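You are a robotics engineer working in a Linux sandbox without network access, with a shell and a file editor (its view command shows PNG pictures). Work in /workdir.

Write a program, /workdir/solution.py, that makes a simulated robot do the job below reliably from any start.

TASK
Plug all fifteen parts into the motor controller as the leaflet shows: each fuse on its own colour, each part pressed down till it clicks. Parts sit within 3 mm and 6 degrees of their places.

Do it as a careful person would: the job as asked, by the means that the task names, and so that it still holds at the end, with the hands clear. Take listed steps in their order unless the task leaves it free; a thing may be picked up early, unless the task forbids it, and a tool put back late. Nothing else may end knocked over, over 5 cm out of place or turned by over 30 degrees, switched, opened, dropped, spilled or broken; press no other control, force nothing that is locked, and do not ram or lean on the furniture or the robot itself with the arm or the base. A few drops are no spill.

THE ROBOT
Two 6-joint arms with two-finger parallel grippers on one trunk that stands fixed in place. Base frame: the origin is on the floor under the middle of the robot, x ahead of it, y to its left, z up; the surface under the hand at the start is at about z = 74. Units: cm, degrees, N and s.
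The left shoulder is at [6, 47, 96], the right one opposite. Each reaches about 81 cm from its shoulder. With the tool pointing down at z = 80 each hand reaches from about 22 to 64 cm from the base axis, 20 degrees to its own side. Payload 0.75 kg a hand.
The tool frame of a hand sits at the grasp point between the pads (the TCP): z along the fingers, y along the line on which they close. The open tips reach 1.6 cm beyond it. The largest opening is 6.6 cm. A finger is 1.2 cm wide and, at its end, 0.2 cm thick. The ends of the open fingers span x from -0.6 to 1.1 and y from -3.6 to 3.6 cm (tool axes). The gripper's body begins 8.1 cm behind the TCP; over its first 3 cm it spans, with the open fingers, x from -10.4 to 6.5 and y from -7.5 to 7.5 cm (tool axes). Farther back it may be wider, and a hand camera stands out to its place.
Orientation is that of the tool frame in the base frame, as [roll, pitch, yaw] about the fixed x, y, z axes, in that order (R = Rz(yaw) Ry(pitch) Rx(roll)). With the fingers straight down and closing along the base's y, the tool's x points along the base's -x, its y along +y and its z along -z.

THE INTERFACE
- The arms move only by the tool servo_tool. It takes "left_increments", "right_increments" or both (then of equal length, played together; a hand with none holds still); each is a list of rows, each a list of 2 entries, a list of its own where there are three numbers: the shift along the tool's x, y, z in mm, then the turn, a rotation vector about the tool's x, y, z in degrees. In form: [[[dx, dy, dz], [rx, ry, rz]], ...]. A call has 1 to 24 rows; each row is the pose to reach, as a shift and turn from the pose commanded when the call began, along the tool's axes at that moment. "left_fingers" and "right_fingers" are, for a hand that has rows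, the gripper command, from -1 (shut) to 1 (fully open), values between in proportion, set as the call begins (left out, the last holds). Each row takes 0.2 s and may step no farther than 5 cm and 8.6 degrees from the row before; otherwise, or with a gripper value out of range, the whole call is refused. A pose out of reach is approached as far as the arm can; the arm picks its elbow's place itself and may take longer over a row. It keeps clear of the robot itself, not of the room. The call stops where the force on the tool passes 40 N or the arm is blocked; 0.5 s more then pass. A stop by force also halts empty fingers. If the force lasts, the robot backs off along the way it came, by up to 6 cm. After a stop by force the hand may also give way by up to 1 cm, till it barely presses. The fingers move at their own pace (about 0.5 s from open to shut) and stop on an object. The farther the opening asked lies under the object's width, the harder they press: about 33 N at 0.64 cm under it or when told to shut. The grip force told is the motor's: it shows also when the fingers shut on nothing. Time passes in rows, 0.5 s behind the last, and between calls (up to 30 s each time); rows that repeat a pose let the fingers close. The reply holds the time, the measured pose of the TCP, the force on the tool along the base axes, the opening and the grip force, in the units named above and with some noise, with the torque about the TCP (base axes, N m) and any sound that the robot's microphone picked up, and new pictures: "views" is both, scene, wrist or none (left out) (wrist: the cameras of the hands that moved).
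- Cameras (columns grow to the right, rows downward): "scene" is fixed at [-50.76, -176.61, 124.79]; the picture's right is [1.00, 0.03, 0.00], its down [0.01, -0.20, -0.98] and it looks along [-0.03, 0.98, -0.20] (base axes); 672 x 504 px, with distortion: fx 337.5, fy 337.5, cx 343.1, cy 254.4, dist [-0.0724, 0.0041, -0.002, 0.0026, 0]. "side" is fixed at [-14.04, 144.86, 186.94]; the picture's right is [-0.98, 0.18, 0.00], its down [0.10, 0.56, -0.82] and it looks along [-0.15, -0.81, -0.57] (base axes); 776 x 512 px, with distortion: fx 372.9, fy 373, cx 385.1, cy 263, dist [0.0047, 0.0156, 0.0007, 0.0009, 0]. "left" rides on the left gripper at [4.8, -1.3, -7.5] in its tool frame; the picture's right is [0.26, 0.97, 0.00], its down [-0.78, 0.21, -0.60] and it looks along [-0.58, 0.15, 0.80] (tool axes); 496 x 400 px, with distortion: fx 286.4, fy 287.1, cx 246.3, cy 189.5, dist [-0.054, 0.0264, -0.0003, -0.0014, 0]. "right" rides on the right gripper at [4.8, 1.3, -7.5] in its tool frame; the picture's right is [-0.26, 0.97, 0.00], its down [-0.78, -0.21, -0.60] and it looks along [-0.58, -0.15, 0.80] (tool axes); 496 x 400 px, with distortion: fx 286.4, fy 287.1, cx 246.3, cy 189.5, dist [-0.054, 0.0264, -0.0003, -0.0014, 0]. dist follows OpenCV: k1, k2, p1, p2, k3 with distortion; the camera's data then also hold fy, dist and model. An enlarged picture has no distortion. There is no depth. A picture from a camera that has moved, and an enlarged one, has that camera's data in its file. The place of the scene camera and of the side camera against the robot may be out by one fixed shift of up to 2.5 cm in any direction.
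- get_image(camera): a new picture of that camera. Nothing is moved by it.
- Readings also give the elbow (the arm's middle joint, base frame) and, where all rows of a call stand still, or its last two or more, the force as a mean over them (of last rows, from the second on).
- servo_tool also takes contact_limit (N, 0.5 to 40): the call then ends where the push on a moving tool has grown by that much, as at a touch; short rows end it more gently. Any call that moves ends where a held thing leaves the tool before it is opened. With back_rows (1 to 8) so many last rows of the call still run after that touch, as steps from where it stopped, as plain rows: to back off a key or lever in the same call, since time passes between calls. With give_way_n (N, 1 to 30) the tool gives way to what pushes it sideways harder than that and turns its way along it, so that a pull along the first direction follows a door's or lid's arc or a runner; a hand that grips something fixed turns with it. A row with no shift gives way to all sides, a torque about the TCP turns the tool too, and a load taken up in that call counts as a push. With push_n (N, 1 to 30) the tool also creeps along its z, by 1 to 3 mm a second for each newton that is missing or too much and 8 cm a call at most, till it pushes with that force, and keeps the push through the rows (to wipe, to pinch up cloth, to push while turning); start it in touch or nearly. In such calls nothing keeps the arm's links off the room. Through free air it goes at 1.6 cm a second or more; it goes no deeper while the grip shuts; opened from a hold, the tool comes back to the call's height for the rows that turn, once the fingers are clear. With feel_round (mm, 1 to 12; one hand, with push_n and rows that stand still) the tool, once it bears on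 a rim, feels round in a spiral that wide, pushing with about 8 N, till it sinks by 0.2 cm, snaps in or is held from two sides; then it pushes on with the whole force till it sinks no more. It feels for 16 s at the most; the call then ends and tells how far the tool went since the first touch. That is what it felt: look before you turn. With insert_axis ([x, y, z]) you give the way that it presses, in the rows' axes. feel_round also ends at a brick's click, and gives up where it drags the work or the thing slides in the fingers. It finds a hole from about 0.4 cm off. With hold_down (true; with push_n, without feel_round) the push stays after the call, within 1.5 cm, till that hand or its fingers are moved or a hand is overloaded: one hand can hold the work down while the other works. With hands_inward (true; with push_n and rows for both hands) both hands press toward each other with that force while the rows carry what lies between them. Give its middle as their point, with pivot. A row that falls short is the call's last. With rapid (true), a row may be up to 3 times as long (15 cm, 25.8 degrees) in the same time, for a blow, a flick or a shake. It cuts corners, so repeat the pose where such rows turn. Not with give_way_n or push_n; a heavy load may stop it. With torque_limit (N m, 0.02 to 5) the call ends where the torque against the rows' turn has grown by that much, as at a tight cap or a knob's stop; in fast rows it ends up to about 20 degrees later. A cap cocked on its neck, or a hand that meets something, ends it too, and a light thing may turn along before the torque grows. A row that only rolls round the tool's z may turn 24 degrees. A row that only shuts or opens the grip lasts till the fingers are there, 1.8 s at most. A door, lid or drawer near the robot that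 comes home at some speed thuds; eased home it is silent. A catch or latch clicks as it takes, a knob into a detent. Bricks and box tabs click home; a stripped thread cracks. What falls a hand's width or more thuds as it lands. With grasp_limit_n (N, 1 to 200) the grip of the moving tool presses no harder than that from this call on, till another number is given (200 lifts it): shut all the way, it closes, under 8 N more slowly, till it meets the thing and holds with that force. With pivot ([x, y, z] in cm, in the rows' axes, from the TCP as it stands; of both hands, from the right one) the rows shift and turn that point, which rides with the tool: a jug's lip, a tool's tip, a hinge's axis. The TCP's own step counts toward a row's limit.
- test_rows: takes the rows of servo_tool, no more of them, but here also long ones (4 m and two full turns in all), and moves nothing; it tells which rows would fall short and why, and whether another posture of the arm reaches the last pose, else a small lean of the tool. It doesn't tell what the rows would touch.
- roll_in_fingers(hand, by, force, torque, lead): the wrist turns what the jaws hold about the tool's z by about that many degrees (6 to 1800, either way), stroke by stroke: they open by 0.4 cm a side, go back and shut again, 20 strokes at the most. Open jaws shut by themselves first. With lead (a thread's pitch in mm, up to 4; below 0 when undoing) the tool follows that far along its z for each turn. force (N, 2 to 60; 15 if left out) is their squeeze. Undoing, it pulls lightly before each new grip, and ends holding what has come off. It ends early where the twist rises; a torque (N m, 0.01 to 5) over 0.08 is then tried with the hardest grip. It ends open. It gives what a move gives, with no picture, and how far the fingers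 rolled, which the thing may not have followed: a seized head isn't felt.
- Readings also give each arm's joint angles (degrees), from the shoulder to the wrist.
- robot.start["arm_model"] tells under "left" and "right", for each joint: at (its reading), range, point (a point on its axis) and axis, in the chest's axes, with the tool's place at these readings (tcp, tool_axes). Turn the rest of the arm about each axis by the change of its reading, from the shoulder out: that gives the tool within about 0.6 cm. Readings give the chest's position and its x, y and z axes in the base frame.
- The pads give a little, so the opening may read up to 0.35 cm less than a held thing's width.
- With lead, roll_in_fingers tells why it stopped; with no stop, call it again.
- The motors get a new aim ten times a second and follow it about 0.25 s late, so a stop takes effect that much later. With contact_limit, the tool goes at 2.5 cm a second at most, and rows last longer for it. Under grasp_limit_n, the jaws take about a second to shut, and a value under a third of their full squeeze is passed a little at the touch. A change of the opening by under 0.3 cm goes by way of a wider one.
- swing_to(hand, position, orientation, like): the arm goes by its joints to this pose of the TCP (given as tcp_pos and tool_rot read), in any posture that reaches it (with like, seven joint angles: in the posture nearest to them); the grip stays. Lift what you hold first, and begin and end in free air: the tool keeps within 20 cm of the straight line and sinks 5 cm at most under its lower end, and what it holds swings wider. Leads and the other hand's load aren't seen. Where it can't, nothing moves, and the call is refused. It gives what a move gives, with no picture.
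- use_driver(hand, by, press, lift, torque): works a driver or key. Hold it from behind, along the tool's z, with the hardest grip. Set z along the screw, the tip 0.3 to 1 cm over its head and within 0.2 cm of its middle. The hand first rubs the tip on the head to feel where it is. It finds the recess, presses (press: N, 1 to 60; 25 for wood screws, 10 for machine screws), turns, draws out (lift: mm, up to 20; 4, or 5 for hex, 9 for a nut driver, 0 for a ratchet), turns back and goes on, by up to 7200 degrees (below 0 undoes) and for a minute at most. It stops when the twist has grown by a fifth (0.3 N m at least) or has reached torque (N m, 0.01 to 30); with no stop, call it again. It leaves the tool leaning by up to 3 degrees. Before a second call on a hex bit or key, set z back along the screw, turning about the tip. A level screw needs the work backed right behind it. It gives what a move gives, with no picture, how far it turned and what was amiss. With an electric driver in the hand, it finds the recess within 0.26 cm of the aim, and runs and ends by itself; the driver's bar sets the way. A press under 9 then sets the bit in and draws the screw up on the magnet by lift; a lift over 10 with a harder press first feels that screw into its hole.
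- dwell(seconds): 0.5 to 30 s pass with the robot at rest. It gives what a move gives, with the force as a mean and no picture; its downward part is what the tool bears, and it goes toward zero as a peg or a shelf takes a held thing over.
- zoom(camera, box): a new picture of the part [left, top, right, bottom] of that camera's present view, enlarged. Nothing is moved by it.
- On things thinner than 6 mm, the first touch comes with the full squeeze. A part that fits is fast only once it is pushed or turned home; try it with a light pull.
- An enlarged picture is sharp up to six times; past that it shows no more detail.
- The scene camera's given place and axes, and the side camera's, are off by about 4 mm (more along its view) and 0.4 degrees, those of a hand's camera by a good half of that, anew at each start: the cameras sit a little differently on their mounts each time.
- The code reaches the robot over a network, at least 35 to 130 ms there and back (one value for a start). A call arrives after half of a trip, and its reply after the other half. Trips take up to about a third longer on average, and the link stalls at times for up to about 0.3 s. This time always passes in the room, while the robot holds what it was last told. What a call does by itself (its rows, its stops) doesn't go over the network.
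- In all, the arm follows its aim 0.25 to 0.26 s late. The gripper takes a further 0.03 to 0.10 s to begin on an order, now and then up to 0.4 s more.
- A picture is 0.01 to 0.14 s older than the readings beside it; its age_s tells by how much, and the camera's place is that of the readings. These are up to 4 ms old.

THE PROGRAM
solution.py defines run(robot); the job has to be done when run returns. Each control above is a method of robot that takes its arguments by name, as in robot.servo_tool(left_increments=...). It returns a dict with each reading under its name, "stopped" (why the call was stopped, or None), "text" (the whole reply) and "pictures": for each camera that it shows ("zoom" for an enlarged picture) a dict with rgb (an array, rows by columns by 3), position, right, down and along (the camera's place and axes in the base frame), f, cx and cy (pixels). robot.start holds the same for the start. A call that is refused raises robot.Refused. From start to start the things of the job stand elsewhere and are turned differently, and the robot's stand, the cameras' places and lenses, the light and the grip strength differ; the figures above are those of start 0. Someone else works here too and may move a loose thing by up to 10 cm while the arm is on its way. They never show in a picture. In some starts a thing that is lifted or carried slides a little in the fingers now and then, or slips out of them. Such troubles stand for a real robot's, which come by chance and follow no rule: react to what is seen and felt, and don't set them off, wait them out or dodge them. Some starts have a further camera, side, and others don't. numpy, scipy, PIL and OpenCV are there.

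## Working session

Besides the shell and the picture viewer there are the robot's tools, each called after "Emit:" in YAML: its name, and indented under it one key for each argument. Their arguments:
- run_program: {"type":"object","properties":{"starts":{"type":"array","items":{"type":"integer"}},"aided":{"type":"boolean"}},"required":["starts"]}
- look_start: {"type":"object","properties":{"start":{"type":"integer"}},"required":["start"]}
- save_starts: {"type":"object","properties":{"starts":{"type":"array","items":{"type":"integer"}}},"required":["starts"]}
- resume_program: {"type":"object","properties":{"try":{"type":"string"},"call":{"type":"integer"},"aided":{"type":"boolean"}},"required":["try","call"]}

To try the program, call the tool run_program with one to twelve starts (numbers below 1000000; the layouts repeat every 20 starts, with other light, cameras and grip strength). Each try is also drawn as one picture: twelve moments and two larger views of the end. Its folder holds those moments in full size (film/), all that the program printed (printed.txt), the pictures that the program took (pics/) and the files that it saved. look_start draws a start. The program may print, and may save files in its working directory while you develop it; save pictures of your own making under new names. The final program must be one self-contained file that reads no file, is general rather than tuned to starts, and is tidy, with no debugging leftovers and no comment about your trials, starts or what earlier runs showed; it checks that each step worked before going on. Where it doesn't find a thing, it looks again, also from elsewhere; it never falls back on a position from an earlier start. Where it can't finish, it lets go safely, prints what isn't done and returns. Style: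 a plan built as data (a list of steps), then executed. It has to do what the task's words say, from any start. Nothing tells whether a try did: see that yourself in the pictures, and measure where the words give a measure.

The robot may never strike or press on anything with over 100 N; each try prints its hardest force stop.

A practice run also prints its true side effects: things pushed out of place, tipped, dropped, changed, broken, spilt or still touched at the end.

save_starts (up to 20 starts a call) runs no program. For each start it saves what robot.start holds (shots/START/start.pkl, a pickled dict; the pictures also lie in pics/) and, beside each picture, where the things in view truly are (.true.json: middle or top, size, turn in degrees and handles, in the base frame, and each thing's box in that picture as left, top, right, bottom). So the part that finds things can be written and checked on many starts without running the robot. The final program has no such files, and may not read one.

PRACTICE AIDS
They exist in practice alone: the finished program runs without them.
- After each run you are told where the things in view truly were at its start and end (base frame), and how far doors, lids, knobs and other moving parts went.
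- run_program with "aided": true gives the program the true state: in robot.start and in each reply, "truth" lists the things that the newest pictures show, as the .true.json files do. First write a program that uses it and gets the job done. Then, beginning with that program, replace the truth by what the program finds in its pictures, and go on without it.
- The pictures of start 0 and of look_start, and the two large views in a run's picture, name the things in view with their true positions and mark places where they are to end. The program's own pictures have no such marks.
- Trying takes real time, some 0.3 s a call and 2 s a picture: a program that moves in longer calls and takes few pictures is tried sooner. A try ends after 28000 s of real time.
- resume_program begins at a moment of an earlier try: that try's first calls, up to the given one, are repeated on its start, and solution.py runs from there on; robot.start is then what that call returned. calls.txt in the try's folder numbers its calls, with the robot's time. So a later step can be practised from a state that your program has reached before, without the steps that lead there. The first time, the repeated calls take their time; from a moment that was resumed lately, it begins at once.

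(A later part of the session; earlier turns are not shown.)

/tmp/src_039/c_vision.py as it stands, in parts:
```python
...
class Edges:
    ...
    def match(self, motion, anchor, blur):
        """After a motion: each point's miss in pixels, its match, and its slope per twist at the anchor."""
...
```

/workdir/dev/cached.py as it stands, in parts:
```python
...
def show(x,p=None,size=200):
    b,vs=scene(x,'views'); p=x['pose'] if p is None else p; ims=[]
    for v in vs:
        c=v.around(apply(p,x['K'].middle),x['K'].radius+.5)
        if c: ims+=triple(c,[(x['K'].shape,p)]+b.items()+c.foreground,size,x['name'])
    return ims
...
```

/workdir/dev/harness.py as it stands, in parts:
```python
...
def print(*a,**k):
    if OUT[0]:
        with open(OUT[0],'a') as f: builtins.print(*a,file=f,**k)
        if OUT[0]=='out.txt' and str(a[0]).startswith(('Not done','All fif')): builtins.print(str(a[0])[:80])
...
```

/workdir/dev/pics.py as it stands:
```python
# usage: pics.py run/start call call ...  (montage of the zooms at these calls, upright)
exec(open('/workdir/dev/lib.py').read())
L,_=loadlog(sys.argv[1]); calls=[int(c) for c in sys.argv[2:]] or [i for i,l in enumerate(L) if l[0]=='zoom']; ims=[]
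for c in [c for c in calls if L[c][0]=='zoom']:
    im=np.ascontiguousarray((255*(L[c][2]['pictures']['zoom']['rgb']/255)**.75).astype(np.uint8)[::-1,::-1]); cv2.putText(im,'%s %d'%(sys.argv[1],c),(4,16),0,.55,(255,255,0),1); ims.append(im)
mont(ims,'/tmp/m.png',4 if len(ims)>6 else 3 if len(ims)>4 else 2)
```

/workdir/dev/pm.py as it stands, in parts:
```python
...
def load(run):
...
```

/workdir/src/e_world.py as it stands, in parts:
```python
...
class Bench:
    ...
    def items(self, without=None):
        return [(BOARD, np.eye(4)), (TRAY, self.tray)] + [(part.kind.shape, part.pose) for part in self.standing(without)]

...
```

```bash
cd /workdir && cp -r src /tmp/src_041; cat /tmp/tg.txt | cut -c1-130; grep -H "While\|LAID\|SILENT\|heard: pop\|REG-FAILED" runs/041_start*/out.txt | sed 's/runs.041_start//; s/.out.txt//' | cut -c1-220; for s in 41 43 49 55 56 57 58 59 60 61 62 63; do echo -n "$s: "; sed -n '/== SPEED/,/== TORQUE/p' runs/041_start$s/out.txt | grep "== SPEED\|grasp_limit_n': [24]" | sed 's/press.*went//; s/F \[.*\] op/op/' | tr -s ' ' | tr '\n' '|' | cut -c1-260; echo; done
```

```text
0 25.0 relay [-10.7  16.2   0.3] up [ 0.23 -0.93 -0.27] cost inf None options 15 fit 0 clear [0, 0, 0]
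29 27.1 display [4.1 9.8 0.6] up [-0.06  0.01 -1.  ] cost inf None options 15 fit 0 clear [0, 0, 0]
37 27.9 red fuse [ 2.9 -3.7  0.2] up [ 0.03 -1.    0.02] cost inf None options 4 fit 4 clear [0, 0, 0]
39 27.12 driver [-2.   7.5  0.8] up [ 0.01  0.93 -0.37] cost inf None options 41 fit 20 clear [17, 17, 18]
43 28.3 red fuse [ 0.4 -8.   0.5] up [-0.03 -0.83 -0.56] cost inf None options 18 fit 18 clear [15, 15, 15]
55 x25 knob [12.3  7.  -0.4] up [-0.7  -0.71  0.06] cost inf None options 0 fit 0 clear [0, 0, 0]
57 x26 display [-6.1  4.7  0.6] up [-0.06  0.01 -1.  ] cost inf None options 17 fit 0 clear [0, 0, 0]
58 x27 terminal plug [  4.4 -13.2  -0.1] up [ 0.02 -0.92 -0.4 ] cost inf None options 16 fit 0 clear [0, 0, 0]
53 of 61 cpu max 61.0
41:683  home False SILENT 31
41:While trying to plug a knob into SPEED: the knob does not go into SPEED
41:938   reg l 0.43 120 [-0.01  0.01 -0.   -0.04  0.01 -0.04] REG-FAILED
41:944   reg l 0.44 140 [-0.01  0.01 -0.   -0.02  0.03 -0.03] REG-FAILED
49:While trying to plug a terminal plug into MOTOR 3: the right hand cannot reach there
49:While trying to plug a processor into PROCESSOR: stopped in row 7 (left hand): the force on the tool passed its limit at 40 N (the readings are from after the stop); the commanded pose is now the measured one
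49:While trying to plug a knob into TORQUE: the knob is not where it was
55:71  home False SILENT 31
55:111  home True SILENT 20
55:697  home False SILENT 31
57:While trying to plug a terminal plug into MOTOR 3: the right hand cannot reach there
59:While trying to plug a blue fuse into 15 A: stopped in row 3 (right hand): the force on the tool passed its limit at 40 N (the readings are from after the stop); the commanded pose is now the measured one
61:673  home False SILENT 31
61:797 LAID DOWN
61:While trying to plug a knob into SPEED: the knob did not hold
62:770   reg l 0.43 166 [-0.    0.01 -0.01 -0.05  0.01 -0.04] REG-FAILED
41: 761 == SPEED t 963 l 315 40 [ 8. 18.] -> seat [0. 0. 0.] c3|768 [-0.02 -0.02 -0.05 0.02 0.03 -0.03] op 1.98 5.8|769 [ 0.02 -0.06 0.05 -0.11 -0.19 -0.01] op 1.92 19.9|880 == SPEED t 1124 l 0 0 held -> seat [0. 0. 0.] c3|

43: 709 == SPEED t 818 l 315 35 [ 8. 18.] -> seat [0. 0. 0.] c2|716 [ 0.04 -0.01 0.04 -0.07 -0.02 0.08] op 1.96 2.3|717 [-0.03 -0.03 -0.01 0.15 -0.03 -0.06] op 1.89 26.9|

49: 810 == SPEED t 932 l 315 35 [ 8. 18.] -> seat [0. 0. 0.] c2|817 [-0.04 0.01 -0.03 0.18 0.03 -0.28] op 1.98 6.6|818 [ 0.02 -0.02 -0.01 -0.1 -0.2 0.17] op 1.91 22.9|

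55: 776 == SPEED t 980 l 315 35 [ 8. 18.] -> seat [0. 0. 0.] c2|783 [ 0.01 -0.02 -0. -0.04 -0.04 -0.03] op 2.09 0.0|784 [-0.01 0.01 -0. -0. 0.03 0. ] op 1.97 5.9|785 [-0.01 0. -0. 0.01 0.02 -0.01] op 1.9 32.8|

56: 723 == SPEED t 876 l 315 40 [ 8. 18.] -> seat [0. 0. 0.] c2|730 [-0.05 0.04 -0.07 -0. 0.13 0.11] op 1.97 9.7|731 [-0.02 -0. -0.01 0.01 0.03 -0.02] op 1.9 32.7|

57: 757 == SPEED t 940 l 315 40 [ 8. 18.] -> seat [0. 0. 0.] c2|764 [ 0.13 -0.07 0.11 -0.08 -0.26 -0.1 ] op 1.98 0.2|765 [-0.05 -0.06 -0. 0.07 0.02 -0.16] op 1.98 5.2|766 [ 0. -0.02 0.02 -0.02 -0.07 -0.12] op 1.92 23.8|

58: 732 == SPEED t 893 l 315 40 [ 8. 18.] -> seat [0. 0. 0.] c2|739 [-0.05 0.02 -0.03 0.08 0.13 -0.13] op 1.98 6.7|740 [-0. 0.01 0. 0.12 -0.08 -0.14] op 1.91 33.1|

59: 753 == SPEED t 927 l 315 35 [ 8. 18.] -> seat [0. 0. 0.] c2|761 [-0.13 -0.02 -0.06 -0. 0.27 -0.04] op 1.95 11.2|762 [-0.03 0.06 -0.02 0.36 0.05 -0.16] op 1.9 28.5|

60: 731 == SPEED t 878 l 315 35 [ 8. 18.] -> seat [0. 0. 0.] c3|738 [-0.05 0.03 -0.04 0.11 0.23 0.1 ] op 1.99 0.5|739 [-0.02 -0.07 0.02 -0.07 -0.07 -0.21] op 1.98 3.9|740 [ 0.04 0. 0.01 -0.03 -0.16 0.08] op 1.9 31.0|

61: 746 == SPEED t 902 l 315 40 [ 8. 18.] -> seat [0. 0. 0.] c3|754 [-0.1 -0.19 0.01 -0.08 0.03 -0.13] op 1.98 5.2|755 [-0.04 -0. -0.01 0.11 -0.04 -0.41] op 1.91 30.5|816 == SPEED t 981 r 45 25 [-11. 0.] -> seat [0. 0. 0.] c0|823 [-0.04 -0.13 -0.14 -0.14 0.17 -0.1

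62: 699 == SPEED t 843 l 315 35 [ 8. 18.] -> seat [0. 0. 0.] c2|706 [-0.08 0.07 -0.07 0.23 0.29 0.04] op 2.0 1.0|707 [-0.06 -0.01 -0.02 0.03 0.19 -0.09] op 1.97 4.0|708 [ 0. -0.01 0. 0.25 -0.12 -0.08] op 1.89 29.9|

63: 721 == SPEED t 846 l 315 35 [ 8. 18.] -> seat [0. 0. 0.] c2|728 [-0.06 -0.04 -0.07 -0.1 0.03 -0.22] op 1.98 1.9|729 [-0.02 -0.03 0.01 -0.07 -0.04 -0.16] op 1.89 28.7|
```

```bash
cd /workdir && show(){ sed -n '/== SPEED/,/== TORQUE/p' runs/041_start$1/out.txt | grep -v " reg \| sight " | tr -s ' ' | sed 's/miss \[[^]]*\]//; s/went \[\([^ ]* *[^ ]* *[^ ]* *[^ ]*\)[^]]*\]/went \1/' | cut -c1-150; }; show 57 | sed -n '7,40p'; echo; show 61 | sed -n '10,42p'
```

```text
765 press l 1.5 {'opening': 0, 'grasp_limit_n': 4} went -0.05 -0.06 -0. 0.07 F [-4.5, 1.3, 0.6] op 1.98 5.2
766 press l 1.5 {'opening': 0, 'grasp_limit_n': 200} went  0. -0.02 0.02 F [5.0, -1.8, 0.8] op 1.92 23.8
767 move l [ 8.25 17.35 3.27]  F [5.5, -2.3, -8.1] op 1.92 24.2 held [ 8.28 17.35 0.9 -0.16 -0.37 0.15]
768 move l [-5.37 -4.99 5.28]  F [-6.9, 9.9, 4.1] op 1.89 23.6 held [-5.38 -4.96 2.91 0.67 0.64 -0.18]
769 move r [ -9.69 -18.79 10.25]  F [-4.0, -2.1, 0.7] op 6.48 0.2
772 > seen mm [-2.4 -2.1 9.6] rot [ 0.8 0.3 -0.2] slip [-0.5 0.2 0.2 -0.2 -0.4 0.1]
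773 move l [-5.31 -4.94 4.87]  F [1.7, -2.8, 4.3] op 1.89 23.9 held [-5.26 -4.95 2.51 0.24 0.09 0.01]
775 > seen mm [-1.8 -1.6 5.7] rot [0.4 0.1 0. ] slip [ 0. 0. -0.1 -0. -0. 0. ]
776 move l [-5.08 -5.2 4.32]  F [-12.1, 15.6, 4.2] op 1.89 24.0 held [-5.03 -5.21 1.96 0.14 -0.16 -0.1 ]
777 slide l [0. 0. 0.] went  0.06 -0.06 0.01 F [-6.9, 9.4, 6.8] op 1.89 23.3
779 > seen mm [ 1.8 -1.4 0.7] rot [ 0.2 -0.3 -0.1] slip [-0.1 0. 0.1 -0. -0. -0. ]
780 slide l [-0.01 0.29 -0. ] went  0.03 -0.02 -0.03 F [4.4, -6.5, 4.9] op 1.89 24.0
782 > seen mm [ 2. -1.4 0.6] rot [ 0.6 -0.2 -0.4] slip [ 0.1 -0. -0.3 -0.1 0.9 0. ]
783 slide l [-0.02 0.3 -0. ] went  0.01 0.01 -0.03 F [10.5, -12.9, 5.9] op 1.89 23.7
785 > seen mm [ 2.3 -1.2 0.5] rot [ 1.1 0.3 -0.7] slip [ 0.1 0. -0.1 0. 1. 0. ]
786 slide l [-0.06 0.31 -0. ] went -0. 0.01 0. -0.11 F [11.3, -14.5, 7.3] op 1.89 23.9
788 > seen mm [ 2.3 -1.1 0.5] rot [ 1.2 0.1 -1. ] slip [ 0.1 -0. -0.1 -0. 0.2 0.1]
789 slide l [-0.07 0.3 -0. ] went  0.01 0. -0.01 F [9.9, -13.5, 7.1] op 1.89 24.3
791 > seen mm [ 2.3 -0.9 0.5] rot [ 1.2 -0.1 -1.2] slip [ 0. -0. -0. 0. 0.1 0. ]
791 entered False mm [ 2.3 -0.9 0.5] rot [ 1.2 -0.1 -1.2]
792 press l 0 {} went  0.04 -0.03 0.14 F [-8.7, 12.0, 0.4] op 1.89 23.5 held [-4.89 -5.27 2.11 1.28 -0.05 -1.19]
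793 move l [-4.61 -5.57 6.12]  F [5.5, -5.9, -8.3] op 1.89 23.5 held [-4.49 -5.6 3.78 0.5 -0.82 -0.98]
794 move l [-5.21 -4.87 4.84]  F [16.3, -20.0, -7.4] op 1.89 23.9 held [-5.13 -4.91 2.5 0.18 0.11 -0.08]
796 > seen mm [-1.2 -0.6 5.8] rot [ 0.2 -0.1 -0.1] slip [-0. -0. -0. -0.1 -0.1 -0.1]
797 move l [-5.07 -5.13 4.44]  F [-12.3, 15.1, 3.3] op 1.89 23.7 held [-4.98 -5.2 2.1 -0.41 -0.19 0.11]
798 slide l [0. 0. 0.] went -0.03 -0.01 -0.1 0.11 F [-8.1, 10.5, 6.2] op 1.89 23.1
800 > seen mm [ 1.2 -1.2 0.7] rot [-0.3 0. 0. ] slip [0. 0. 0.1 0.1 0.2 0. ]
801 slide l [ 0.03 0.23 -0. ] went  0.05 -0.02 -0.03 F [-2.2, 1.7, 6.0] op 1.89 23.4
803 > seen mm [ 1.4 -1. 0.6] rot [ 0.2 0.5 -0.3] slip [ 0.1 0. -0.3 0. 0.9 0. ]
804 slide l [-0.01 0.24 -0. ] went -0.07 0.22 -0.6 0.31 F [2.8, -4.0, 2.2] op 1.89 23.6
806 > seen mm [-0.5 0.1 -5.8] rot [ 0.4 0.5 -0.5] slip [-0.1 0. 0.3 -0.1 -0.2 -0. ]
806 entered True mm [-0.5 0.1 -5.8] rot [ 0.4 0.5 -0.5]
807 press l 10 {} went -0.1 0.08 -0.17 0.53 F [-2.6, 2.8, 3.3] op 1.89 23.7 held [-5.14 -4.85 1.17 0.9 0.86 -0.42]
809 > seen mm [-0.4 0.1 -7.6] rot [ 0.1 -0. -0.4] slip [-0.2 0.1 0.2 0.2 -1.2 0.4]

757 move l [-5.35 -4.65 5.36]  F [-2.7, 1.5, 3.5] op 1.91 30.0 held [-5.08 -4.91 3.38 0.25 0.07 -0.15]
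758 move r [ -9.3 -18.02 9.61]  F [-9.6, -5.7, 1.3] op 6.47 0.0
761 > seen mm [-2.3 0.5 13.6] rot [ 1.1 -0.5 -0.1] slip [-0.1 0.3 -0.8 -0.8 -0.2 0.5]
762 move l [-5.45 -4.65 4.4 ]  F [-0.7, -1.2, 4.4] op 1.91 29.9 held [-5.21 -4.88 2.49 0.16 0.09 -0.17]
764 > seen mm [-2. -0.4 5.9] rot [ 0.4 -0.1 -0.2] slip [-0.2 0.1 0.3 -0.1 -0.3 -0. ]
765 move l [-5.29 -4.86 3.98]  F [-9.1, 11.4, 4.9] op 1.91 30.1 held [-5.03 -5.11 2.06 -0.01 0.02 -0.07]
766 slide l [0. 0. 0.] went  0.03 0.05 -0.16 F [-3.7, 4.1, 4.7] op 1.91 30.3
768 > seen mm [ 0.3 -0.4 -0.1] rot [ 0.1 0.2 -0.1] slip [-0. -0.1 0.2 0.1 0.2 -0. ]
769 slide l [0.01 0.11 0. ] went -0.03 0.13 -0.33 -0.01 F [3.8, -6.1, 3.6] op 1.91 30.0
771 > seen mm [-0.4 0.1 -3.6] rot [ 0. 0.1 -0.2] slip [-0. 0. 0.1 0.1 0.1 0. ]
771 entered True mm [-0.4 0.1 -3.6] rot [ 0. 0.1 -0.2]
772 press l 10 {} went -0.15 0.13 -0.36 0.68 F [-3.9, 5.8, 0.8] op 1.91 30.0 held [-5.18 -4.81 1.19 0.72 0.39 -0.3 ]
774 > seen mm [-0.5 0.2 -7.1] rot [ 0.7 0.6 -0.3] slip [ 0.1 -0. -0. 0.3 0.2 0.4]
775 press l 17 {} went -0.06 0.08 -0.28 0.47 F [4.9, -7.1, 6.3] op 1.91 30.1 held [-5.08 -4.85 0.93 1.2 0.55 -0.54]
777 > seen mm [ -0.3 0.4 -10.2] rot [ 0.1 -0.7 -0.5] slip [-0. 0. -0.4 0.2 -1.4 0.2]
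778 press l 21 {} went  0.01 -0.01 0.01 F [-6.7, 8.9, 11.4] op 1.91 29.1 held [-4.99 -4.96 0.91 0.37 -0.39 -0.44]
780 > seen mm [ -0.2 0.4 -10.2] rot [ 0.2 -0.7 -0.4] slip [-0.1 -0. -0. -0. -0.3 -0.1]
781 press l 25 {} went -0. 0.01 0. 0.21 F [-4.6, 5.3, 13.1] op 1.91 30.3 held [-4.99 -4.95 0.9 0.43 -0.67 -0.32]
783 > seen mm [ -0.2 0.4 -10.2] rot [ 0.3 -0.8 -0.3] slip [-0. 0. -0.1 -0. -0.1 0.1]
784 press l 28 {} went -0. 0.03 -0. -0.16 F [7.8, -11.6, 12.8] op 1.91 30.2 held [-5.01 -4.92 0.9 0.19 -0.28 0.32]
786 > seen mm [ -0.5 0.4 -10.3] rot [ 0.3 -0.1 0.3] slip [ 0.1 -0. 0. 0.1 0.2 -0.1]
787 press l 0 {} went -0.01 -0.07 -0.02 -0.04 F [10.8, -15.3, -3.1] op 1.91 30.2 held [-5.01 -5. 0.87 0.29 -0.24 0.09]
788 move l [-5.21 -4.88 3.2 ]  F [5.2, -6.8, -10.7] op 1.91 30.6 held [-4.98 -5.08 1.29 0.5 -0.22 -0.04]
790 > seen mm [ 0.5 -0.1 -5.1] rot [ 0.6 0.1 -0. ] slip [-0.2 0. 0.5 0.1 0.1 0.1]
791 move l [-4.98 -5.12 4.84]  F [4.2, -4.9, -6.6] op 1.91 29.9 held [-4.71 -5.37 2.9 0.11 -0.4 -0.34]
792 move r [-11.85 -26.11 9.96]  F [11.1, 5.7, -3.3] op 6.47 0.0
793 move l [-11.1 0.18 0.84]  F [-7.4, 11.0, 4.5] op 1.91 29.9 held [-11.17 0.26 -1.13 8.74 10.22 14.97]
794 press l 1 {} went  0.01 0.01 -0.01 F [1.4, -1.3, -2.0] op 1.91 29.9 held [-11.16 0.27 -1.14 8.76 10.18 15.01]
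795 press l 1 {'grasp_limit_n': 1} went -0.01 0. -0. -0.01 F [6.1, -9.9, -0.5] op 1.98 3.3 held [-11.17 0.27 -1.14 8.73 10.09 15.04]
796 press l 1 {'opening': 3.58} went -0.05 0.01 -0.04 0.05 F [4.8, -6.0, -2.1] op 3.56 0.0
797 move l [-11.11 0.12 3.35]  F [3.2, -4.6, -7.9] op 3.56 0.1
797 LAID DOWN
While trying to plug a knob into SPEED: the knob did not hold
```

```bash
cd /workdir && show(){ sed -n '/== SPEED/,/== TORQUE/p' runs/041_start$1/out.txt | grep -v " reg \| sight " | tr -s ' ' | sed 's/miss \[[^]]*\]//; s/went \[\([^ ]* *[^ ]* *[^ ]* *[^ ]*\)[^]]*\]/went \1/' | cut -c1-150; }; show 57 | sed -n '41,52p'; echo; show 41 | grep "seen\|entered" | sed 's/ rot.*//; s/> seen mm//' | tr '\n' ' '; python3 dev/pics.py 041/61 785 786
```

```text
 # 810 servo_tool t 996.4 | heard: snap
810 press l 17 {} went -0.01 0.02 -0.28 0.33 F [7.0, -9.0, 5.7] op 1.89 23.6 held [-5.03 -4.93 0.88 0.42 0.06 -0.53]
811 press l 17 {} went -0. -0.01 0.01 0.32 F [1.7, -3.5, 9.0] op 1.89 23.4 held [-5.04 -4.93 0.89 0.74 0.25 -0.59]
813 > seen mm [ -0. 0.1 -10. ] rot [ 0.4 -0. -0.6] slip [-0.1 -0. -0.1 0.1 -0.3 0.1]
813 home True 17
814 press l 1 {} went -0. -0.01 -0.01 -0.09 F [0.5, 0.2, -1.8] op 1.89 23.3 held [-5. -5. 0.91 0.3 0.21 -0.53]
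815 press l 1 {'grasp_limit_n': 1} went  0. 0.01 -0. F [-1.7, 3.1, -2.0] op 1.95 2.6 held [-5. -4.99 0.91 0.34 0.24 -0.52]
816 press l 1 {'opening': 2.85} went -0. 0.04 -0.01 0.17 F [-0.9, 2.4, -0.8] op 2.85 0.0
817 move l [-5.07 -4.87 5.94]  F [0.2, -1.2, -9.1] op 2.85 0.1
819 released [ 0.1 0.1 -0. 0.7 -0.6 -0.5]
819 == TORQUE t 1005 r 0 25 [ -6. -17.] -> seat [0. 0. 0.] c0

775  [-2.2 0.3 8.7] 778  [-0.5 0.3 7.3] 782  [ 2.7 -0. 0.7] 785  [ 3.3 -0. 0.6] 785 entered False mm [ 3.3 -0. 0.6] 790  [-0.7 1.2 5.2] 794  [0.7 1.6 0.6] 797  [1.3 1.5 0.6] 800  [1.6 1.1 0.6] 803  [1.7 0.9 0.5] 806  [2.1 0.6 0.5] 806 entered False mm [2.1 0.6 0.5] 811  [-1.5 0.5 5.3] 815  [1.4 1.7 0.7] 818  [2.2 1.6 0.6] 821  [2.1 1.5 0.6] 824  [1.7 1.3 0.7] 827  [1.7 1.1 0.6] 827 entered False mm [1.7 1.1 0.6] 832  [-0.2 0.4 7.5] 836  [ 2.6 -0.3 0.8] 839  [ 2.8 -0.2 0.6] 842  [ 2.5 -0. 0.6] 845  [ 2.3 -0. 0.6] 848  [2.1 0. 0.6] 848 entered False mm [2.1 0. 0.6] 853  [-2.3 0.5 4. ] 857  [2.1 0.4 0.7] 860  [3. 0.2 0.6] 863  [2.5 0.2 0.7] 866  [2.1 0.2 0.6] 869  [1.9 0.2 0.6] 869 entered False mm [1.9 0.2 0.6] 886  [-3.1 -0.3 10.2] 889  [-1.9 -1. 5.2] 893  [ 1. -0.9 0.7] 896  [-0.6 0.3 -2.4] 896 entered True mm [-0.6 0.3 -2.4] 899  [-0.5 0.3 -6.5] 903  [ -0.1 0.3 -10.1] 
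```

View /tmp/m.png

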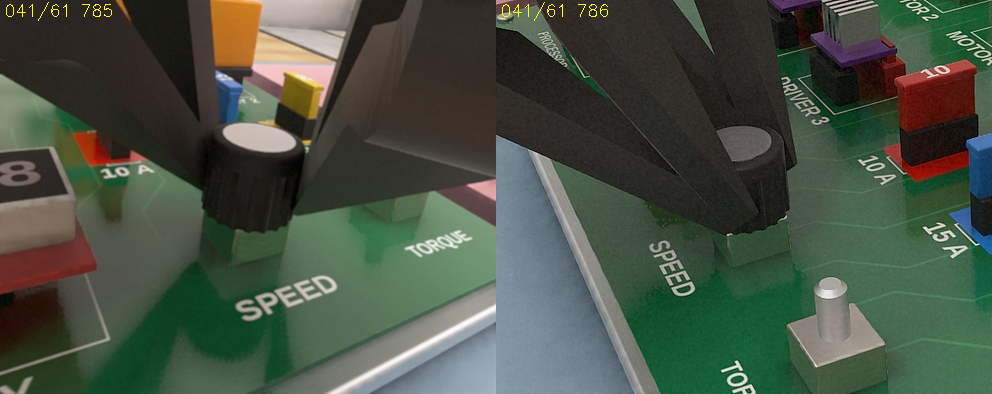

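```bash
cd /workdir && cat > dev/land.py <<'EOF'
# landing errors and stroke progress
import re,glob,sys,numpy as np
from collections import defaultdict
np.set_printoptions(precision=1,suppress=True,linewidth=200)
num=lambda s:np.array([float(x) for x in re.findall(r'-?\d+\.?\d*',s)])
D=defaultdict(list); S=[]
for f in sorted(glob.glob('/workdir/runs/%s_start*/out.txt'%sys.argv[1])):
    prev=None; sl=None
    for l in open(f):
        m=re.match(r'(\d+) == (.*) t \d+ (\w) (\S+) (\S+) ',l)
        if m and ' held ' not in l: key=m[2]+' '+m[3]+m[4]
        if ' slide ' in l: sl=num(l.split('went')[0].split('[')[1])
        if ' move ' in l or ' press ' in l: sl=None
        if '> seen' in l:
            p=num(l.split('mm')[1])[:3]
            if sl is not None:
                if not sl.any(): D[key].append(np.r_[prev[:2],p,0]); k=0
                else:
                    k+=1; u=-prev[:2]/(np.linalg.norm(prev[:2])+1e-9); S.append((k,u[0],np.linalg.norm(prev[:2]),(p-prev)[:2]@u,prev[2]-p[2]))
            prev=p; sl=None
        if ' entered True' in l: D[key][-1][5]=1
for k,v in D.items():
    v=np.array(v)
    if len(v)>2: print('%-16s n%3d ok%3d hover'%(k,len(v),v[:,5].sum()),v[:,:2].mean(0),v[:,:2].std(0),'land',v[:,2:5].mean(0),v[:,2:4].std(0))
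S=np.array(S)
for nm,m in (('in',S[:,1]<-.6),('side',abs(S[:,1])<=.6),('out',S[:,1]>.6)):
    for k in (1,2,3,4):
        s=S[m&(S[:,0]==k)&(S[:,2]>.8)]
        if len(s): print(nm,k,len(s),'off %.1f'%s[:,2].mean(),'progress',np.percentile(s[:,3],[10,25,50,75,90]),'dropped',(s[:,4]>1).sum())
EOF
python3 dev/land.py '0[34][1789]'
```

```text
MOTOR 1 l0       n 38 ok 38 hover [-1.8  0.1] [1.2 0.9] land [-0.2 -0.2 -0.5] [0.6 0.7]
MOTOR 2 l0       n 26 ok 26 hover [-1.9  0. ] [1.1 0.7] land [ 0.2 -0.1 -0.5] [0.6 0.6]
MOTOR 3 r30      n 32 ok 32 hover [-1.8 -0.1] [1.3 0.9] land [-0.1  0.3 -0.1] [0.5 0.6]
RELAY 1 r0       n 38 ok 36 hover [-2.3  0.3] [0.9 0.6] land [ 0.   0.  -0.6] [0.8 0.8]
RELAY 2 r0       n 37 ok 36 hover [-1.8 -0.2] [1.  0.6] land [-0.1  0.4 -0.6] [0.9 0.5]
DRIVER 1 l0      n 37 ok 37 hover [-1.5  0. ] [1.  0.7] land [ 0.3 -0.1 -1.1] [0.5 0.7]
DRIVER 2 l0      n 37 ok 37 hover [-1.8  0.1] [0.9 0.8] land [ 0.1 -0.  -1.1] [0.7 0.6]
DRIVER 3 l0      n 37 ok 37 hover [-1.3 -0.5] [1.  0.8] land [ 0.6 -0.3 -1. ] [0.6 0.5]
10 A r0          n 40 ok 37 hover [-1.4 -0. ] [1.  0.7] land [-0.   0.1 -0.5] [0.8 0.8]
15 A r0          n 38 ok 38 hover [-2.1  0.1] [0.6 0.9] land [-0.1  0.1 -0.5] [0.7 0.5]
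20 A r0          n 37 ok 37 hover [-1.7 -0.2] [0.8 0.7] land [-0.1  0.  -0.7] [0.8 0.5]
PROCESSOR l0     n 36 ok 36 hover [-1.9  0.1] [0.7 0.7] land [-0.4  0.3 -0.8] [0.6 0.7]
DISPLAY l0       n 36 ok 36 hover [-1.5  0.3] [0.9 0.8] land [-0.3 -0.1 -1.3] [0.9 0.6]
SPEED l300       n 20 ok 18 hover [-1.6 -0.1] [0.9 0.6] land [ 0.1  0.1 -1.3] [0.8 0.3]
TORQUE r0        n 28 ok 26 hover [-1.6 -0.4] [0.7 0.7] land [-0.2 -0.  -2. ] [0.6 0.4]
SPEED l315       n 24 ok 18 hover [-1.4 -0.1] [0.9 0.7] land [ 0.5 -0.  -0.5] [1.1 0.7]
TORQUE r345      n  5 ok  5 hover [-2.1 -0.3] [0.7 1.1] land [-0.1 -0.6 -0.6] [0.6 0.9]
MOTOR 3 l-30     n  5 ok  5 hover [-1.9  0.1] [0.8 0.5] land [-0. -0. -0.] [0.4 0.4]
MOTOR 2 l-30     n 12 ok 12 hover [-1.5 -0.1] [0.9 0.7] land [-0.2 -0.2 -0.4] [0.6 0.7]
in 1 96 off 1.5 progress [-0.1  0.2  0.5  0.7  1.4] dropped 27
in 2 30 off 1.6 progress [-0.1  0.1  0.2  0.4  1.9] dropped 4
in 3 16 off 2.0 progress [-0.   0.   0.1  0.2  0.3] dropped 0
in 4 14 off 2.0 progress [-0.2 -0.1  0.1  0.2  0.3] dropped 0
side 1 51 off 1.4 progress [0.1 0.2 0.5 0.8 1. ] dropped 16
side 2 20 off 1.4 progress [0.1 0.2 0.2 0.4 0.7] dropped 2
side 3 6 off 1.5 progress [0.  0.  0.1 0.2 1.1] dropped 1
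side 4 3 off 1.8 progress [0.1 0.1 0.1 0.1 0.1] dropped 0
out 1 85 off 1.3 progress [0.1 0.4 0.6 0.8 1.3] dropped 6
out 2 12 off 1.2 progress [0.  0.2 0.3 0.5 0.6] dropped 0
out 3 6 off 1.1 progress [0.  0.1 0.1 0.4 0.6] dropped 0
out 4 3 off 1.2 progress [0.1 0.1 0.2 0.3 0.4] dropped 0
```

```bash
cd /workdir && cat > dev/show.sh <<'EOF'
#!/bin/bash
# show.sh run/start from to
f=/workdir/runs/${1%/*}_start${1#*/}/out.txt
grep -v " reg \| sight " $f | awk -v a=$2 -v b=$3 '{ if ($1 ~ /^[0-9]+$/) n=$1; if (n>=a && n<=b) print }' | tr -s ' ' | sed 's/\[ /[/g; s/miss \[\([^ ]* [^ ]* [^ ]*\)[^]]*\]/miss \1/; s/went \[\([^ ]* [^ ]* [^ ]*\)[^]]*\]/went \1/; s/{} //' | cut -c1-${4:-150}
EOF
chmod +x dev/show.sh; for s in 49 57; do grep -h "== MOTOR 3" runs/041_start$s/out.txt; n=$(grep -m1 "out of reach" runs/041_start$s/out.txt | awk '{print $2}'); dev/show.sh 041/$s $((n-7)) $((n+2)) 260; done
```

```text
31 == MOTOR 3 t 48 r 30 40 [  8. -17.] -> seat [0. 0. 0.] c18
1 move l [37.99 30.16 100.32] miss -0.01 0.16 0.32 F [-8.5, 3.9, -5.7] op 6.6 0.1
31 == MOTOR 3 t 51 r 30 40 [  8. -17.] -> seat [0. 0. 0.] c18
1 move l [37.81 30.11 100.11] miss -0.19 0.11 0.11 F [-10.2, 5.0, -5.1] op 6.6 0.0
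```

```bash
cd /workdir && for s in 49 59; do n=$(grep -m1 "passed its limit" runs/041_start$s/out.txt | awk '{print $2}'); dev/show.sh 041/$s $((n-16)) $((n)) 140; echo; done
```

```text
700 move l [-5.72 8.37 3.18] miss -0.04 0.07 0.03 F [2.8, -3.7, 6.3] op 4.8 22.0 held [-5.07 8.32 0.79 0.15 -0.18 -0.12]
701 slide l [0. 0. 0.] went 0. -0.02 -0.03 F [-0.3, 1.0, 6.0] op 4.8 21.1
703 > seen mm [-0.6 0.6 -0.9] rot [0. -1.2 -0.2] slip [-0.4 0.2 0.3 -0.1 -1.1 -0. ]
703 entered True mm [-0.6 0.6 -0.9] rot [0. -1.2 -0.2]
704 press l 10 went -0.02 -0.02 -0.04 F [1.9, -3.0, 2.7] op 4.8 21.5 held [-5.02 8.27 0.73 0.1 -1.27 -0.45]
706 > seen mm [-0.5 0.5 -1.2] rot [0.1 -1.4 -0.4] slip [-0. -0. -0. 0. -0.1 -0. ]
707 press l 17 went -0.01 -0.04 -0.11 F [-1.2, 2.5, 4.5] op 4.78 21.9 held [-5.01 8.22 0.63 -0.09 -1.35 -0.35]
709 > seen mm [-0.5 0.3 -1.6] rot [1.6 -1.3 -1.2] slip [-0.5 0.3 -0.7 -1.1 0. 1.6]
710 press l 21 went -0.08 -0.1 -0.46 F [2.4, -0.6, 4.7] op 4.71 19.5 held [-5.1 8.17 0.24 1.86 -1.19 -1.27]
712 > seen mm [-0.5 0.4 -2.9] rot [5.9 -2.5 -1.6] slip [-2.1 1. -2.4 -3.3 -1.3 2.4]
713 press l 25 went -0.03 -0.08 -0.25 F [3.5, -4.5, 11.0] op 4.65 18.5 held [-5.03 8.2 0.31 6.06 -2.51 -1.47]
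715 > seen mm [-0.4 0.5 -3.8] rot [8.7 -4.7 -1.4] slip [-1.2 0.6 -1.2 -2.4 -2.1 1.4]
 # 716 servo_tool t 805.9 | stopped in row 7 (left hand): the force on the tool passed its limit at 40 N (the readings are from after the st
While trying to plug a processor into PROCESSOR: stopped in row 7 (left hand): the force on the tool passed its limit at 40 N (the readings 

530 press r 21 went 0.01 0.01 -0.01 F [8.0, 10.2, 8.0] op 0.42 29.3 held [0.32 -3.66 0.11 -2.19 0.46 -1.4 ]
532 > seen mm [-0.7 0.3 -7.6] rot [-1.7 0.5 -1.2] slip [-0. 0.1 0.1 -0.5 0. 0.1]
533 move r [0.05 -3.65 2.81] miss -0.04 -0.01 0.01 F [15.8, 18.9, -5.8] op 0.42 29.1 held [0.3 -3.62 0.11 0.35 -0.18 -0.5 ]
533 home True 21
534 press r 1 went 0. -0.01 0. F [5.2, 4.3, -4.0] op 0.42 29.0 held [0.3 -3.62 0.11 0.52 -0.16 -0.61]
535 press r 1 {'grasp_limit_n': 1} went -0. -0.02 -0. F [1.5, 0.3, -1.7] op 0.49 3.5 held [0.29 -3.64 0.11 0.53 -0.15 -0.73]
536 press r 1 {'opening': 1.3900000000000001} went -0.04 -0.1 -0.01 F [-2.5, -4.1, -0.4] op 1.4 0.2
537 move r [-0.07 -3.83 5.16] miss -0.09 -0.05 -0.14 F [4.4, 4.6, -6.3] op 1.4 0.0
539 released [-0.6 0.5 0.5 3.1 -0.8 -0.8]
539 == 15 A t 661 r 0 25 [1. -27.] -> seat [0. 0. 0.] c1
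540 move l [-11.87 25.96 9.77] miss 0.13 -0.04 -0.23 F [10.6, -4.6, -3.2] op 6.58 0.1
541 move r [0.88 -27.54 4.11] miss -0.07 -0.11 -0.08 F [2.7, 2.2, 5.3] op 2.11 0.1
543 move r [0.84 -27.48 2.49] miss -0.19 -0. 0.01 F [-10.0, -6.8, 4.8] op 2.11 0.0
545 move r [0.97 -27.54 1.54] miss -0.1 -0.03 -0.11 F [-11.7, -5.7, 4.5] op 2.11 0.0
 # 546 servo_tool t 672.1 | stopped in row 3 (right hand): the force on the tool passed its limit at 40 N (the readings are from after the s
While trying to plug a blue fuse into 15 A: stopped in row 3 (right hand): the force on the tool passed its limit at 40 N (the readings are 
```

```bash
cd /workdir && dev/show.sh 041/49 31 42 200; dev/show.sh 041/57 31 40 200 | grep -A1 -B1 "While\|=="; grep "== MOTOR 3" runs/041_start*/out.txt | sed 's/runs.041_start//; s/.out.txt//; s/== MOTOR 3 t [0-9]*//' | tr -s ' ' | tr '\n' ';'; python3 - <<'EOF'
import pickle
L,_=pickle.load(open('/workdir/runs/041_start59/log.pkl','rb'))
for i in (545,546,547):
    n,k,r=L[i]; print(i,n,{a:(b if 'incr' not in a else len(b)) for a,b in k.items()},r['right_wrist_force'],r['right_opening'],r['right_grip_force'],r['right_tcp_pos'])
EOF
```

```text
31 find relay 0.77 [-6.01 25.54 -1.29 -0.09 0.04 0.42]
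31 find relay 0.60 [-6.03 18.07 -1.21 -0.46 -0.09 0.06]
31 find display 0.65 [7.87 25.03 -1.21 0.16 0.25 -0.03]
31 find driver 0.50 [1.01 27.43 -1.2 -0.1 -0.07 -0.08]
31 find driver 0.40 [1. 22.15 -1.18 0.03 -0.07 -0.06]
31 find driver 0.36 [0.99 16.85 -1.17 0.1 -0.05 -0.04]
31 find knob 0.67 [7.99 17.51 -0.4 -0.01 -0.05 -0. ]
31 == MOTOR 3 t 48 r 30 40 [8. -17.] -> seat [0. 0. 0.] c18
32 move l [-12.15 25.98 10.02] miss -0.15 -0.01 0.02 F [11.6, -5.6, -3.9] op 6.6 0.1
33 move r [7.45 -17.29 3.8 ] miss -0.29 -0.32 -0.42 F [-10.5, -4.8, 3.8] op 4.0 0.1
35 move r [7.78 -16.97 2.62] miss -0.01 0.03 0.13 F [-13.7, -5.8, 4.5] op 4.0 0.0
37 move r [7.85 -16.97 1.9 ] miss 0.01 -0.01 0.19 F [-13.1, -5.3, 5.8] op 4.0 0.0
38 press r 1.5 {'opening': 0, 'grasp_limit_n': 4} went 0.01 0.02 -0.01 F [6.4, 3.8, -1.1] op 2.63 0.0
39 press r 1.5 {'opening': 0, 'grasp_limit_n': 4} went 0. -0. -0.01 F [5.4, 2.0, -0.4] op 2.37 5.2
40 press r 1.5 {'opening': 0, 'grasp_limit_n': 200} went -0.01 -0. 0.01 F [6.5, 2.4, -0.3] op 2.29 21.4
41 move r [8.06 -16.8 3.15] miss 0.2 0.15 0.76 F [4.3, 1.9, -9.1] op 2.29 21.5 held [8.35 -16.64 0.08 0.19 -0.48 0.31]
42 move r [5.23 0.6 5.23] miss -0.11 -0.05 -0.1 F [3.7, 3.0, 4.2] op 2.29 21.2 held [5.49 0.75 2.16 0.04 0.12 0.24]
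31 find knob 0.74 [8.01 17.52 -0.41 -0.03 -0.05 -0. ]
31 == MOTOR 3 t 51 r 30 40 [8. -17.] -> seat [0. 0. 0.] c18
32 move l [-11.96 25.95 10.1 ] miss 0.04 -0.05 0.1 F [6.6, -3.2, 0.7] op 6.6 0.1
41:31 r 0 30 [ 8. -17.] -> mat [ 0. 0. 30.] c22;41:57 l -30 50 [-11. 0.] -> seat [0. 0. 0.] c13;43:31 r 30 40 [ 8. -17.] -> seat [0. 0. 0.] c18;49:31 r 30 40 [ 8. -17.] -> seat [0. 0. 0.] c18;55:31 r 30 40 [ 8. -17.] -> seat [0. 0. 0.] c18;56:31 r 0 25 [ 8. -17.] -> mat [ 0. 0. 60.] c20;56:57 r 30 45 [-11. 0.] -> seat [0. 0. 0.] c11;57:31 r 30 40 [ 8. -17.] -> seat [0. 0. 0.] c18;58:31 r 0 30 [ 8. -17.] -> mat [ 0. 0. 30.] c20;58:58 l -30 50 [-11. -0.] -> seat [0. 0. 0.] c12;59:31 r 0 30 [ 8. -17.] -> mat [ 0. 0. 30.] c18;59:57 l -30 45 [-11. -0.] -> seat [0. 0. 0.] c10;60:31 r 0 30 [ 8. -17.] -> mat [ 0. 0. 30.] c20;60:58 l -30 45 [-11. 0.] -> seat [0. 0. 0.] c12;61:31 r 0 30 [ 8. -17.] -> mat [ 0. 0. 30.] c22;61:57 l -30 50 [-11. 0.] -> seat [0. 0. 0.] c13;62:31 r 30 40 [ 8. -17.] -> seat [0. 0. 0.] c17;63:31 r 30 40 [ 8. -17.] -> seat [0. 0. 0.] c18;545 servo_tool {'right_increments': 3} [-11.7, -5.7, 4.5] 2.11 0.0 [55.69, -27.13, 78.15]
546 servo_tool {'grasp_limit_n': 4, 'right_fingers': -1.0, 'right_increments': 3} [-2.6, -1.8, -0.4] 0.42 24.0 [55.66, -27.08, 78.16]
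547 servo_tool {'left_fingers': 1.0, 'left_increments': 2} [-3.4, -1.4, 0.6] 0.47 5.1 [55.67, -27.04, 78.17]
```

```bash
cd /workdir && for x in 41:683 55:697 61:673; do s=${x%:*}; n=${x#*:}; dev/show.sh 041/$s $((n-50)) $((n+45)) 170 | grep "==\|home\|released\|press [lr] [123][0-9] \|> seen" | sed 's/ F \[.*\] op/ op/; s/ held.*//; s/ went [^o]*op/ op/; s/> seen //' | awk '/press/{p=1} /==/{print; p=0; next} p{printf "%s%s", $0, (/press/?" ":"\n")}' ; echo; done
```

```text
641 == PROCESSOR t 789 l 0 30 [-11. 0.] -> seat [0. 0. 0.] c1
666 press l 10 op 4.82 19.7 668 mm [0. 0. -2.] rot [0.4 -0.8 -0.1] slip [-0.1 -0. 0.3 -0.1 0. -0. ]
669 press l 17 op 4.72 18.0 671 mm [-0.3 0.2 -3.2] rot [5.4 -0.9 -1.5] slip [-1.7 1.2 -2.2 -3.5 -0.2 3.4]
672 press l 21 op 4.7 17.6 674 mm [-0.4 0.3 -3.7] rot [5.8 -0.1 -1.4] slip [0. 0.1 -0.3 -0.4 0.6 0. ]
675 press l 25 op 4.62 20.5 677 mm [-0.3 0.4 -4. ] rot [7.9 0. -1. ] slip [-2.4 0.6 -2.9 -1.7 -0.1 0.9]
678 press l 28 op 4.62 20.2 680 mm [-0.4 0.4 -4. ] rot [7.8 0.1 -0.9] slip [-0. 0. 0. 0.2 0. 0. ]
681 press l 31 op 4.62 20.4 683 mm [-0.4 0.4 -4. ] rot [7.9 0.1 -0.7] slip [0. 0. -0.1 -0. -0.1 -0. ]
683 home False SILENT 31
689 released [0.1 0.8 4. 10. 0.2 0.7]
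701 mm [-0.1 -0. -3.8] rot [9. 0.5 -0.2] slip [0.1 -0. 0.6 0.7 0.6 0.5]
703 press l 10 op 4.8 20.3 705 mm [0. -0.1 -3.7] rot [0.6 0. -0.1] slip [-0.1 0.1 0.2 -0.6 -0.1 -0.2]
706 press l 17 op 4.78 20.1 708 mm [-0. -0.2 -5.4] rot [3.3 0.5 -0.5] slip [-0.5 0.5 -1.3 -1.9 0.2 1.7]
709 press l 21 op 4.78 20.2 711 mm [-0.1 -0.4 -5.9] rot [4.4 -1.5 0.3] slip [-1.9 0.2 -2.9 -0.8 -2.2 0.3]
712 press l 25 op 4.75 19.7 713 press l 21 op 4.74 19.2 715 mm [-0.1 -0.6 -6.4] rot [2.8 -1.2 1. ] slip [-0.9 -0.2 -1.5 1.5 0. -1.1]
716 home True 21
722 released [0.1 -0. 1.6 1.8 -0.7 -0.2]
722 == DISPLAY t 901 l 0 40 [8. 25.] -> seat [0. 0. 0.] c3

657 == PROCESSOR t 828 l 0 25 [-11. -0.] -> seat [0. 0. 0.] c0
680 press l 10 op 4.77 30.7 682 mm [-0.5 0.4 -1.4] rot [0.3 0.2 0.2] slip [0. 0. -0.1 -0. -0.1 -0. ]
683 press l 17 op 4.77 30.3 685 mm [-0.5 0.3 -2.2] rot [2. 0.3 -0.2] slip [-0.2 0.3 -0.6 -1.2 0.1 0.7]
686 press l 21 op 4.72 28.1 688 mm [-0.5 0.3 -3.6] rot [6.5 0.6 -0.8] slip [-1.1 0.9 -2.1 -3.6 0.2 2.6]
689 press l 25 op 4.69 28.1 691 mm [-0.5 0.4 -4. ] rot [8.5 0.7 -0.7] slip [-0.5 0.5 -0.7 -1.7 0. 0.7]
692 press l 28 op 4.69 27.9 694 mm [-0.6 0.5 -4.1] rot [8.9 0.6 -0.2] slip [-0.1 0. -0. -0.4 -0.2 -0.1]
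695 press l 31 op 4.7 28.6 697 mm [-0.6 0.4 -4.1] rot [9. 0.3 0.1] slip [-0.1 -0.1 -0.2 0.1 -0.3 -0.1]
697 home False SILENT 31
703 released [0.3 0.9 3.6 9.4 -0.8 0.7]
715 mm [-0.4 -0.1 -3.9] rot [9. 0.3 0.4] slip [0.1 0.2 0.5 -0. 0.7 0.3]
717 press l 10 op 4.77 32.7 719 mm [-0.3 -0.1 -3.9] rot [0.3 0.3 0.1] slip [-0.1 0.1 0.2 -0.5 0. -0.2]
720 press l 17 op 4.77 32.4 722 mm [-0.3 -0.1 -4. ] rot [0.9 0.4 0.2] slip [-0. 0.1 -0.1 -0.4 0.1 -0. ]
723 press l 21 op 4.77 32.4 724 press l 21 op 4.77 31.9 726 mm [-0.3 -0.3 -7.2] rot [1.1 0.3 0.5] slip [-0. -0. -0.2 0. -0.5 -0.1]
726 home True 21
732 released [0.3 0. 0.4 1. -0.9 0.6]
732 == DISPLAY t 930 l 0 35 [8. 25.] -> seat [0. 0. 0.] c2

630 == PROCESSOR t 741 l 0 30 [-11. -0.] -> seat [0. 0. 0.] c1
656 press l 10 op 4.79 28.3 658 mm [-0.5 0.3 -1.2] rot [1.2 -0.1 -0. ] slip [-0. -0.1 0. 0.2 -0. 0.1]
659 press l 17 op 4.79 27.6 661 mm [-0.3 0.2 -1.7] rot [1.3 -0.3 -0.3] slip [-0.1 0. 0. 0.1 -0.1 0.1]
662 press l 21 op 4.79 27.7 664 mm [-0.3 0.1 -2. ] rot [1.9 -0.2 -0.6] slip [-0.1 0.1 -0.3 -0.3 0.1 0.4]
665 press l 25 op 4.75 26.6 667 mm [-0.3 0.1 -2.9] rot [4.4 -0.3 -1.1] slip [-0.8 0.6 -1.1 -2. -0.1 1.8]
668 press l 28 op 4.69 24.2 670 mm [-0.2 0.2 -5. ] rot [7.2 -2.1 -1. ] slip [-1.9 0.7 -2. -2.3 -1.8 1.6]
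671 press l 31 op 4.69 24.7 673 mm [-0.2 0.1 -5.5] rot [6.2 -2.5 -0.2] slip [-0.3 -0.1 -0.7 0.5 -0.4 -0.9]
673 home False SILENT 31
679 released [0.4 0.3 2.3 6.1 -2.8 0. ]
691 mm [-0. -0.3 -5.4] rot [5.5 -2.2 -0.1] slip [0.3 0.1 0.2 0. 0.7 -0.1]
693 press l 10 op 4.79 29.6 695 mm [-0.2 -0.1 -5.7] rot [0.1 -0.1 -0.4] slip [-0.1 0.1 0.2 -0.2 0.1 0.1]
696 press l 17 op 4.79 29.9 697 press l 17 op 4.79 29.9 699 mm [-0.3 -0.3 -7.3] rot [0.2 0.1 -0.1] slip [0.1 -0. -0.2 -0.1 0.1 -0.2]
699 home True 17
705 released [0.3 0. 0.3 0.4 -1.1 0.2]
705 == DISPLAY t 837 l 0 40 [8. 25.] -> seat [0. 0. 0.] c3
```

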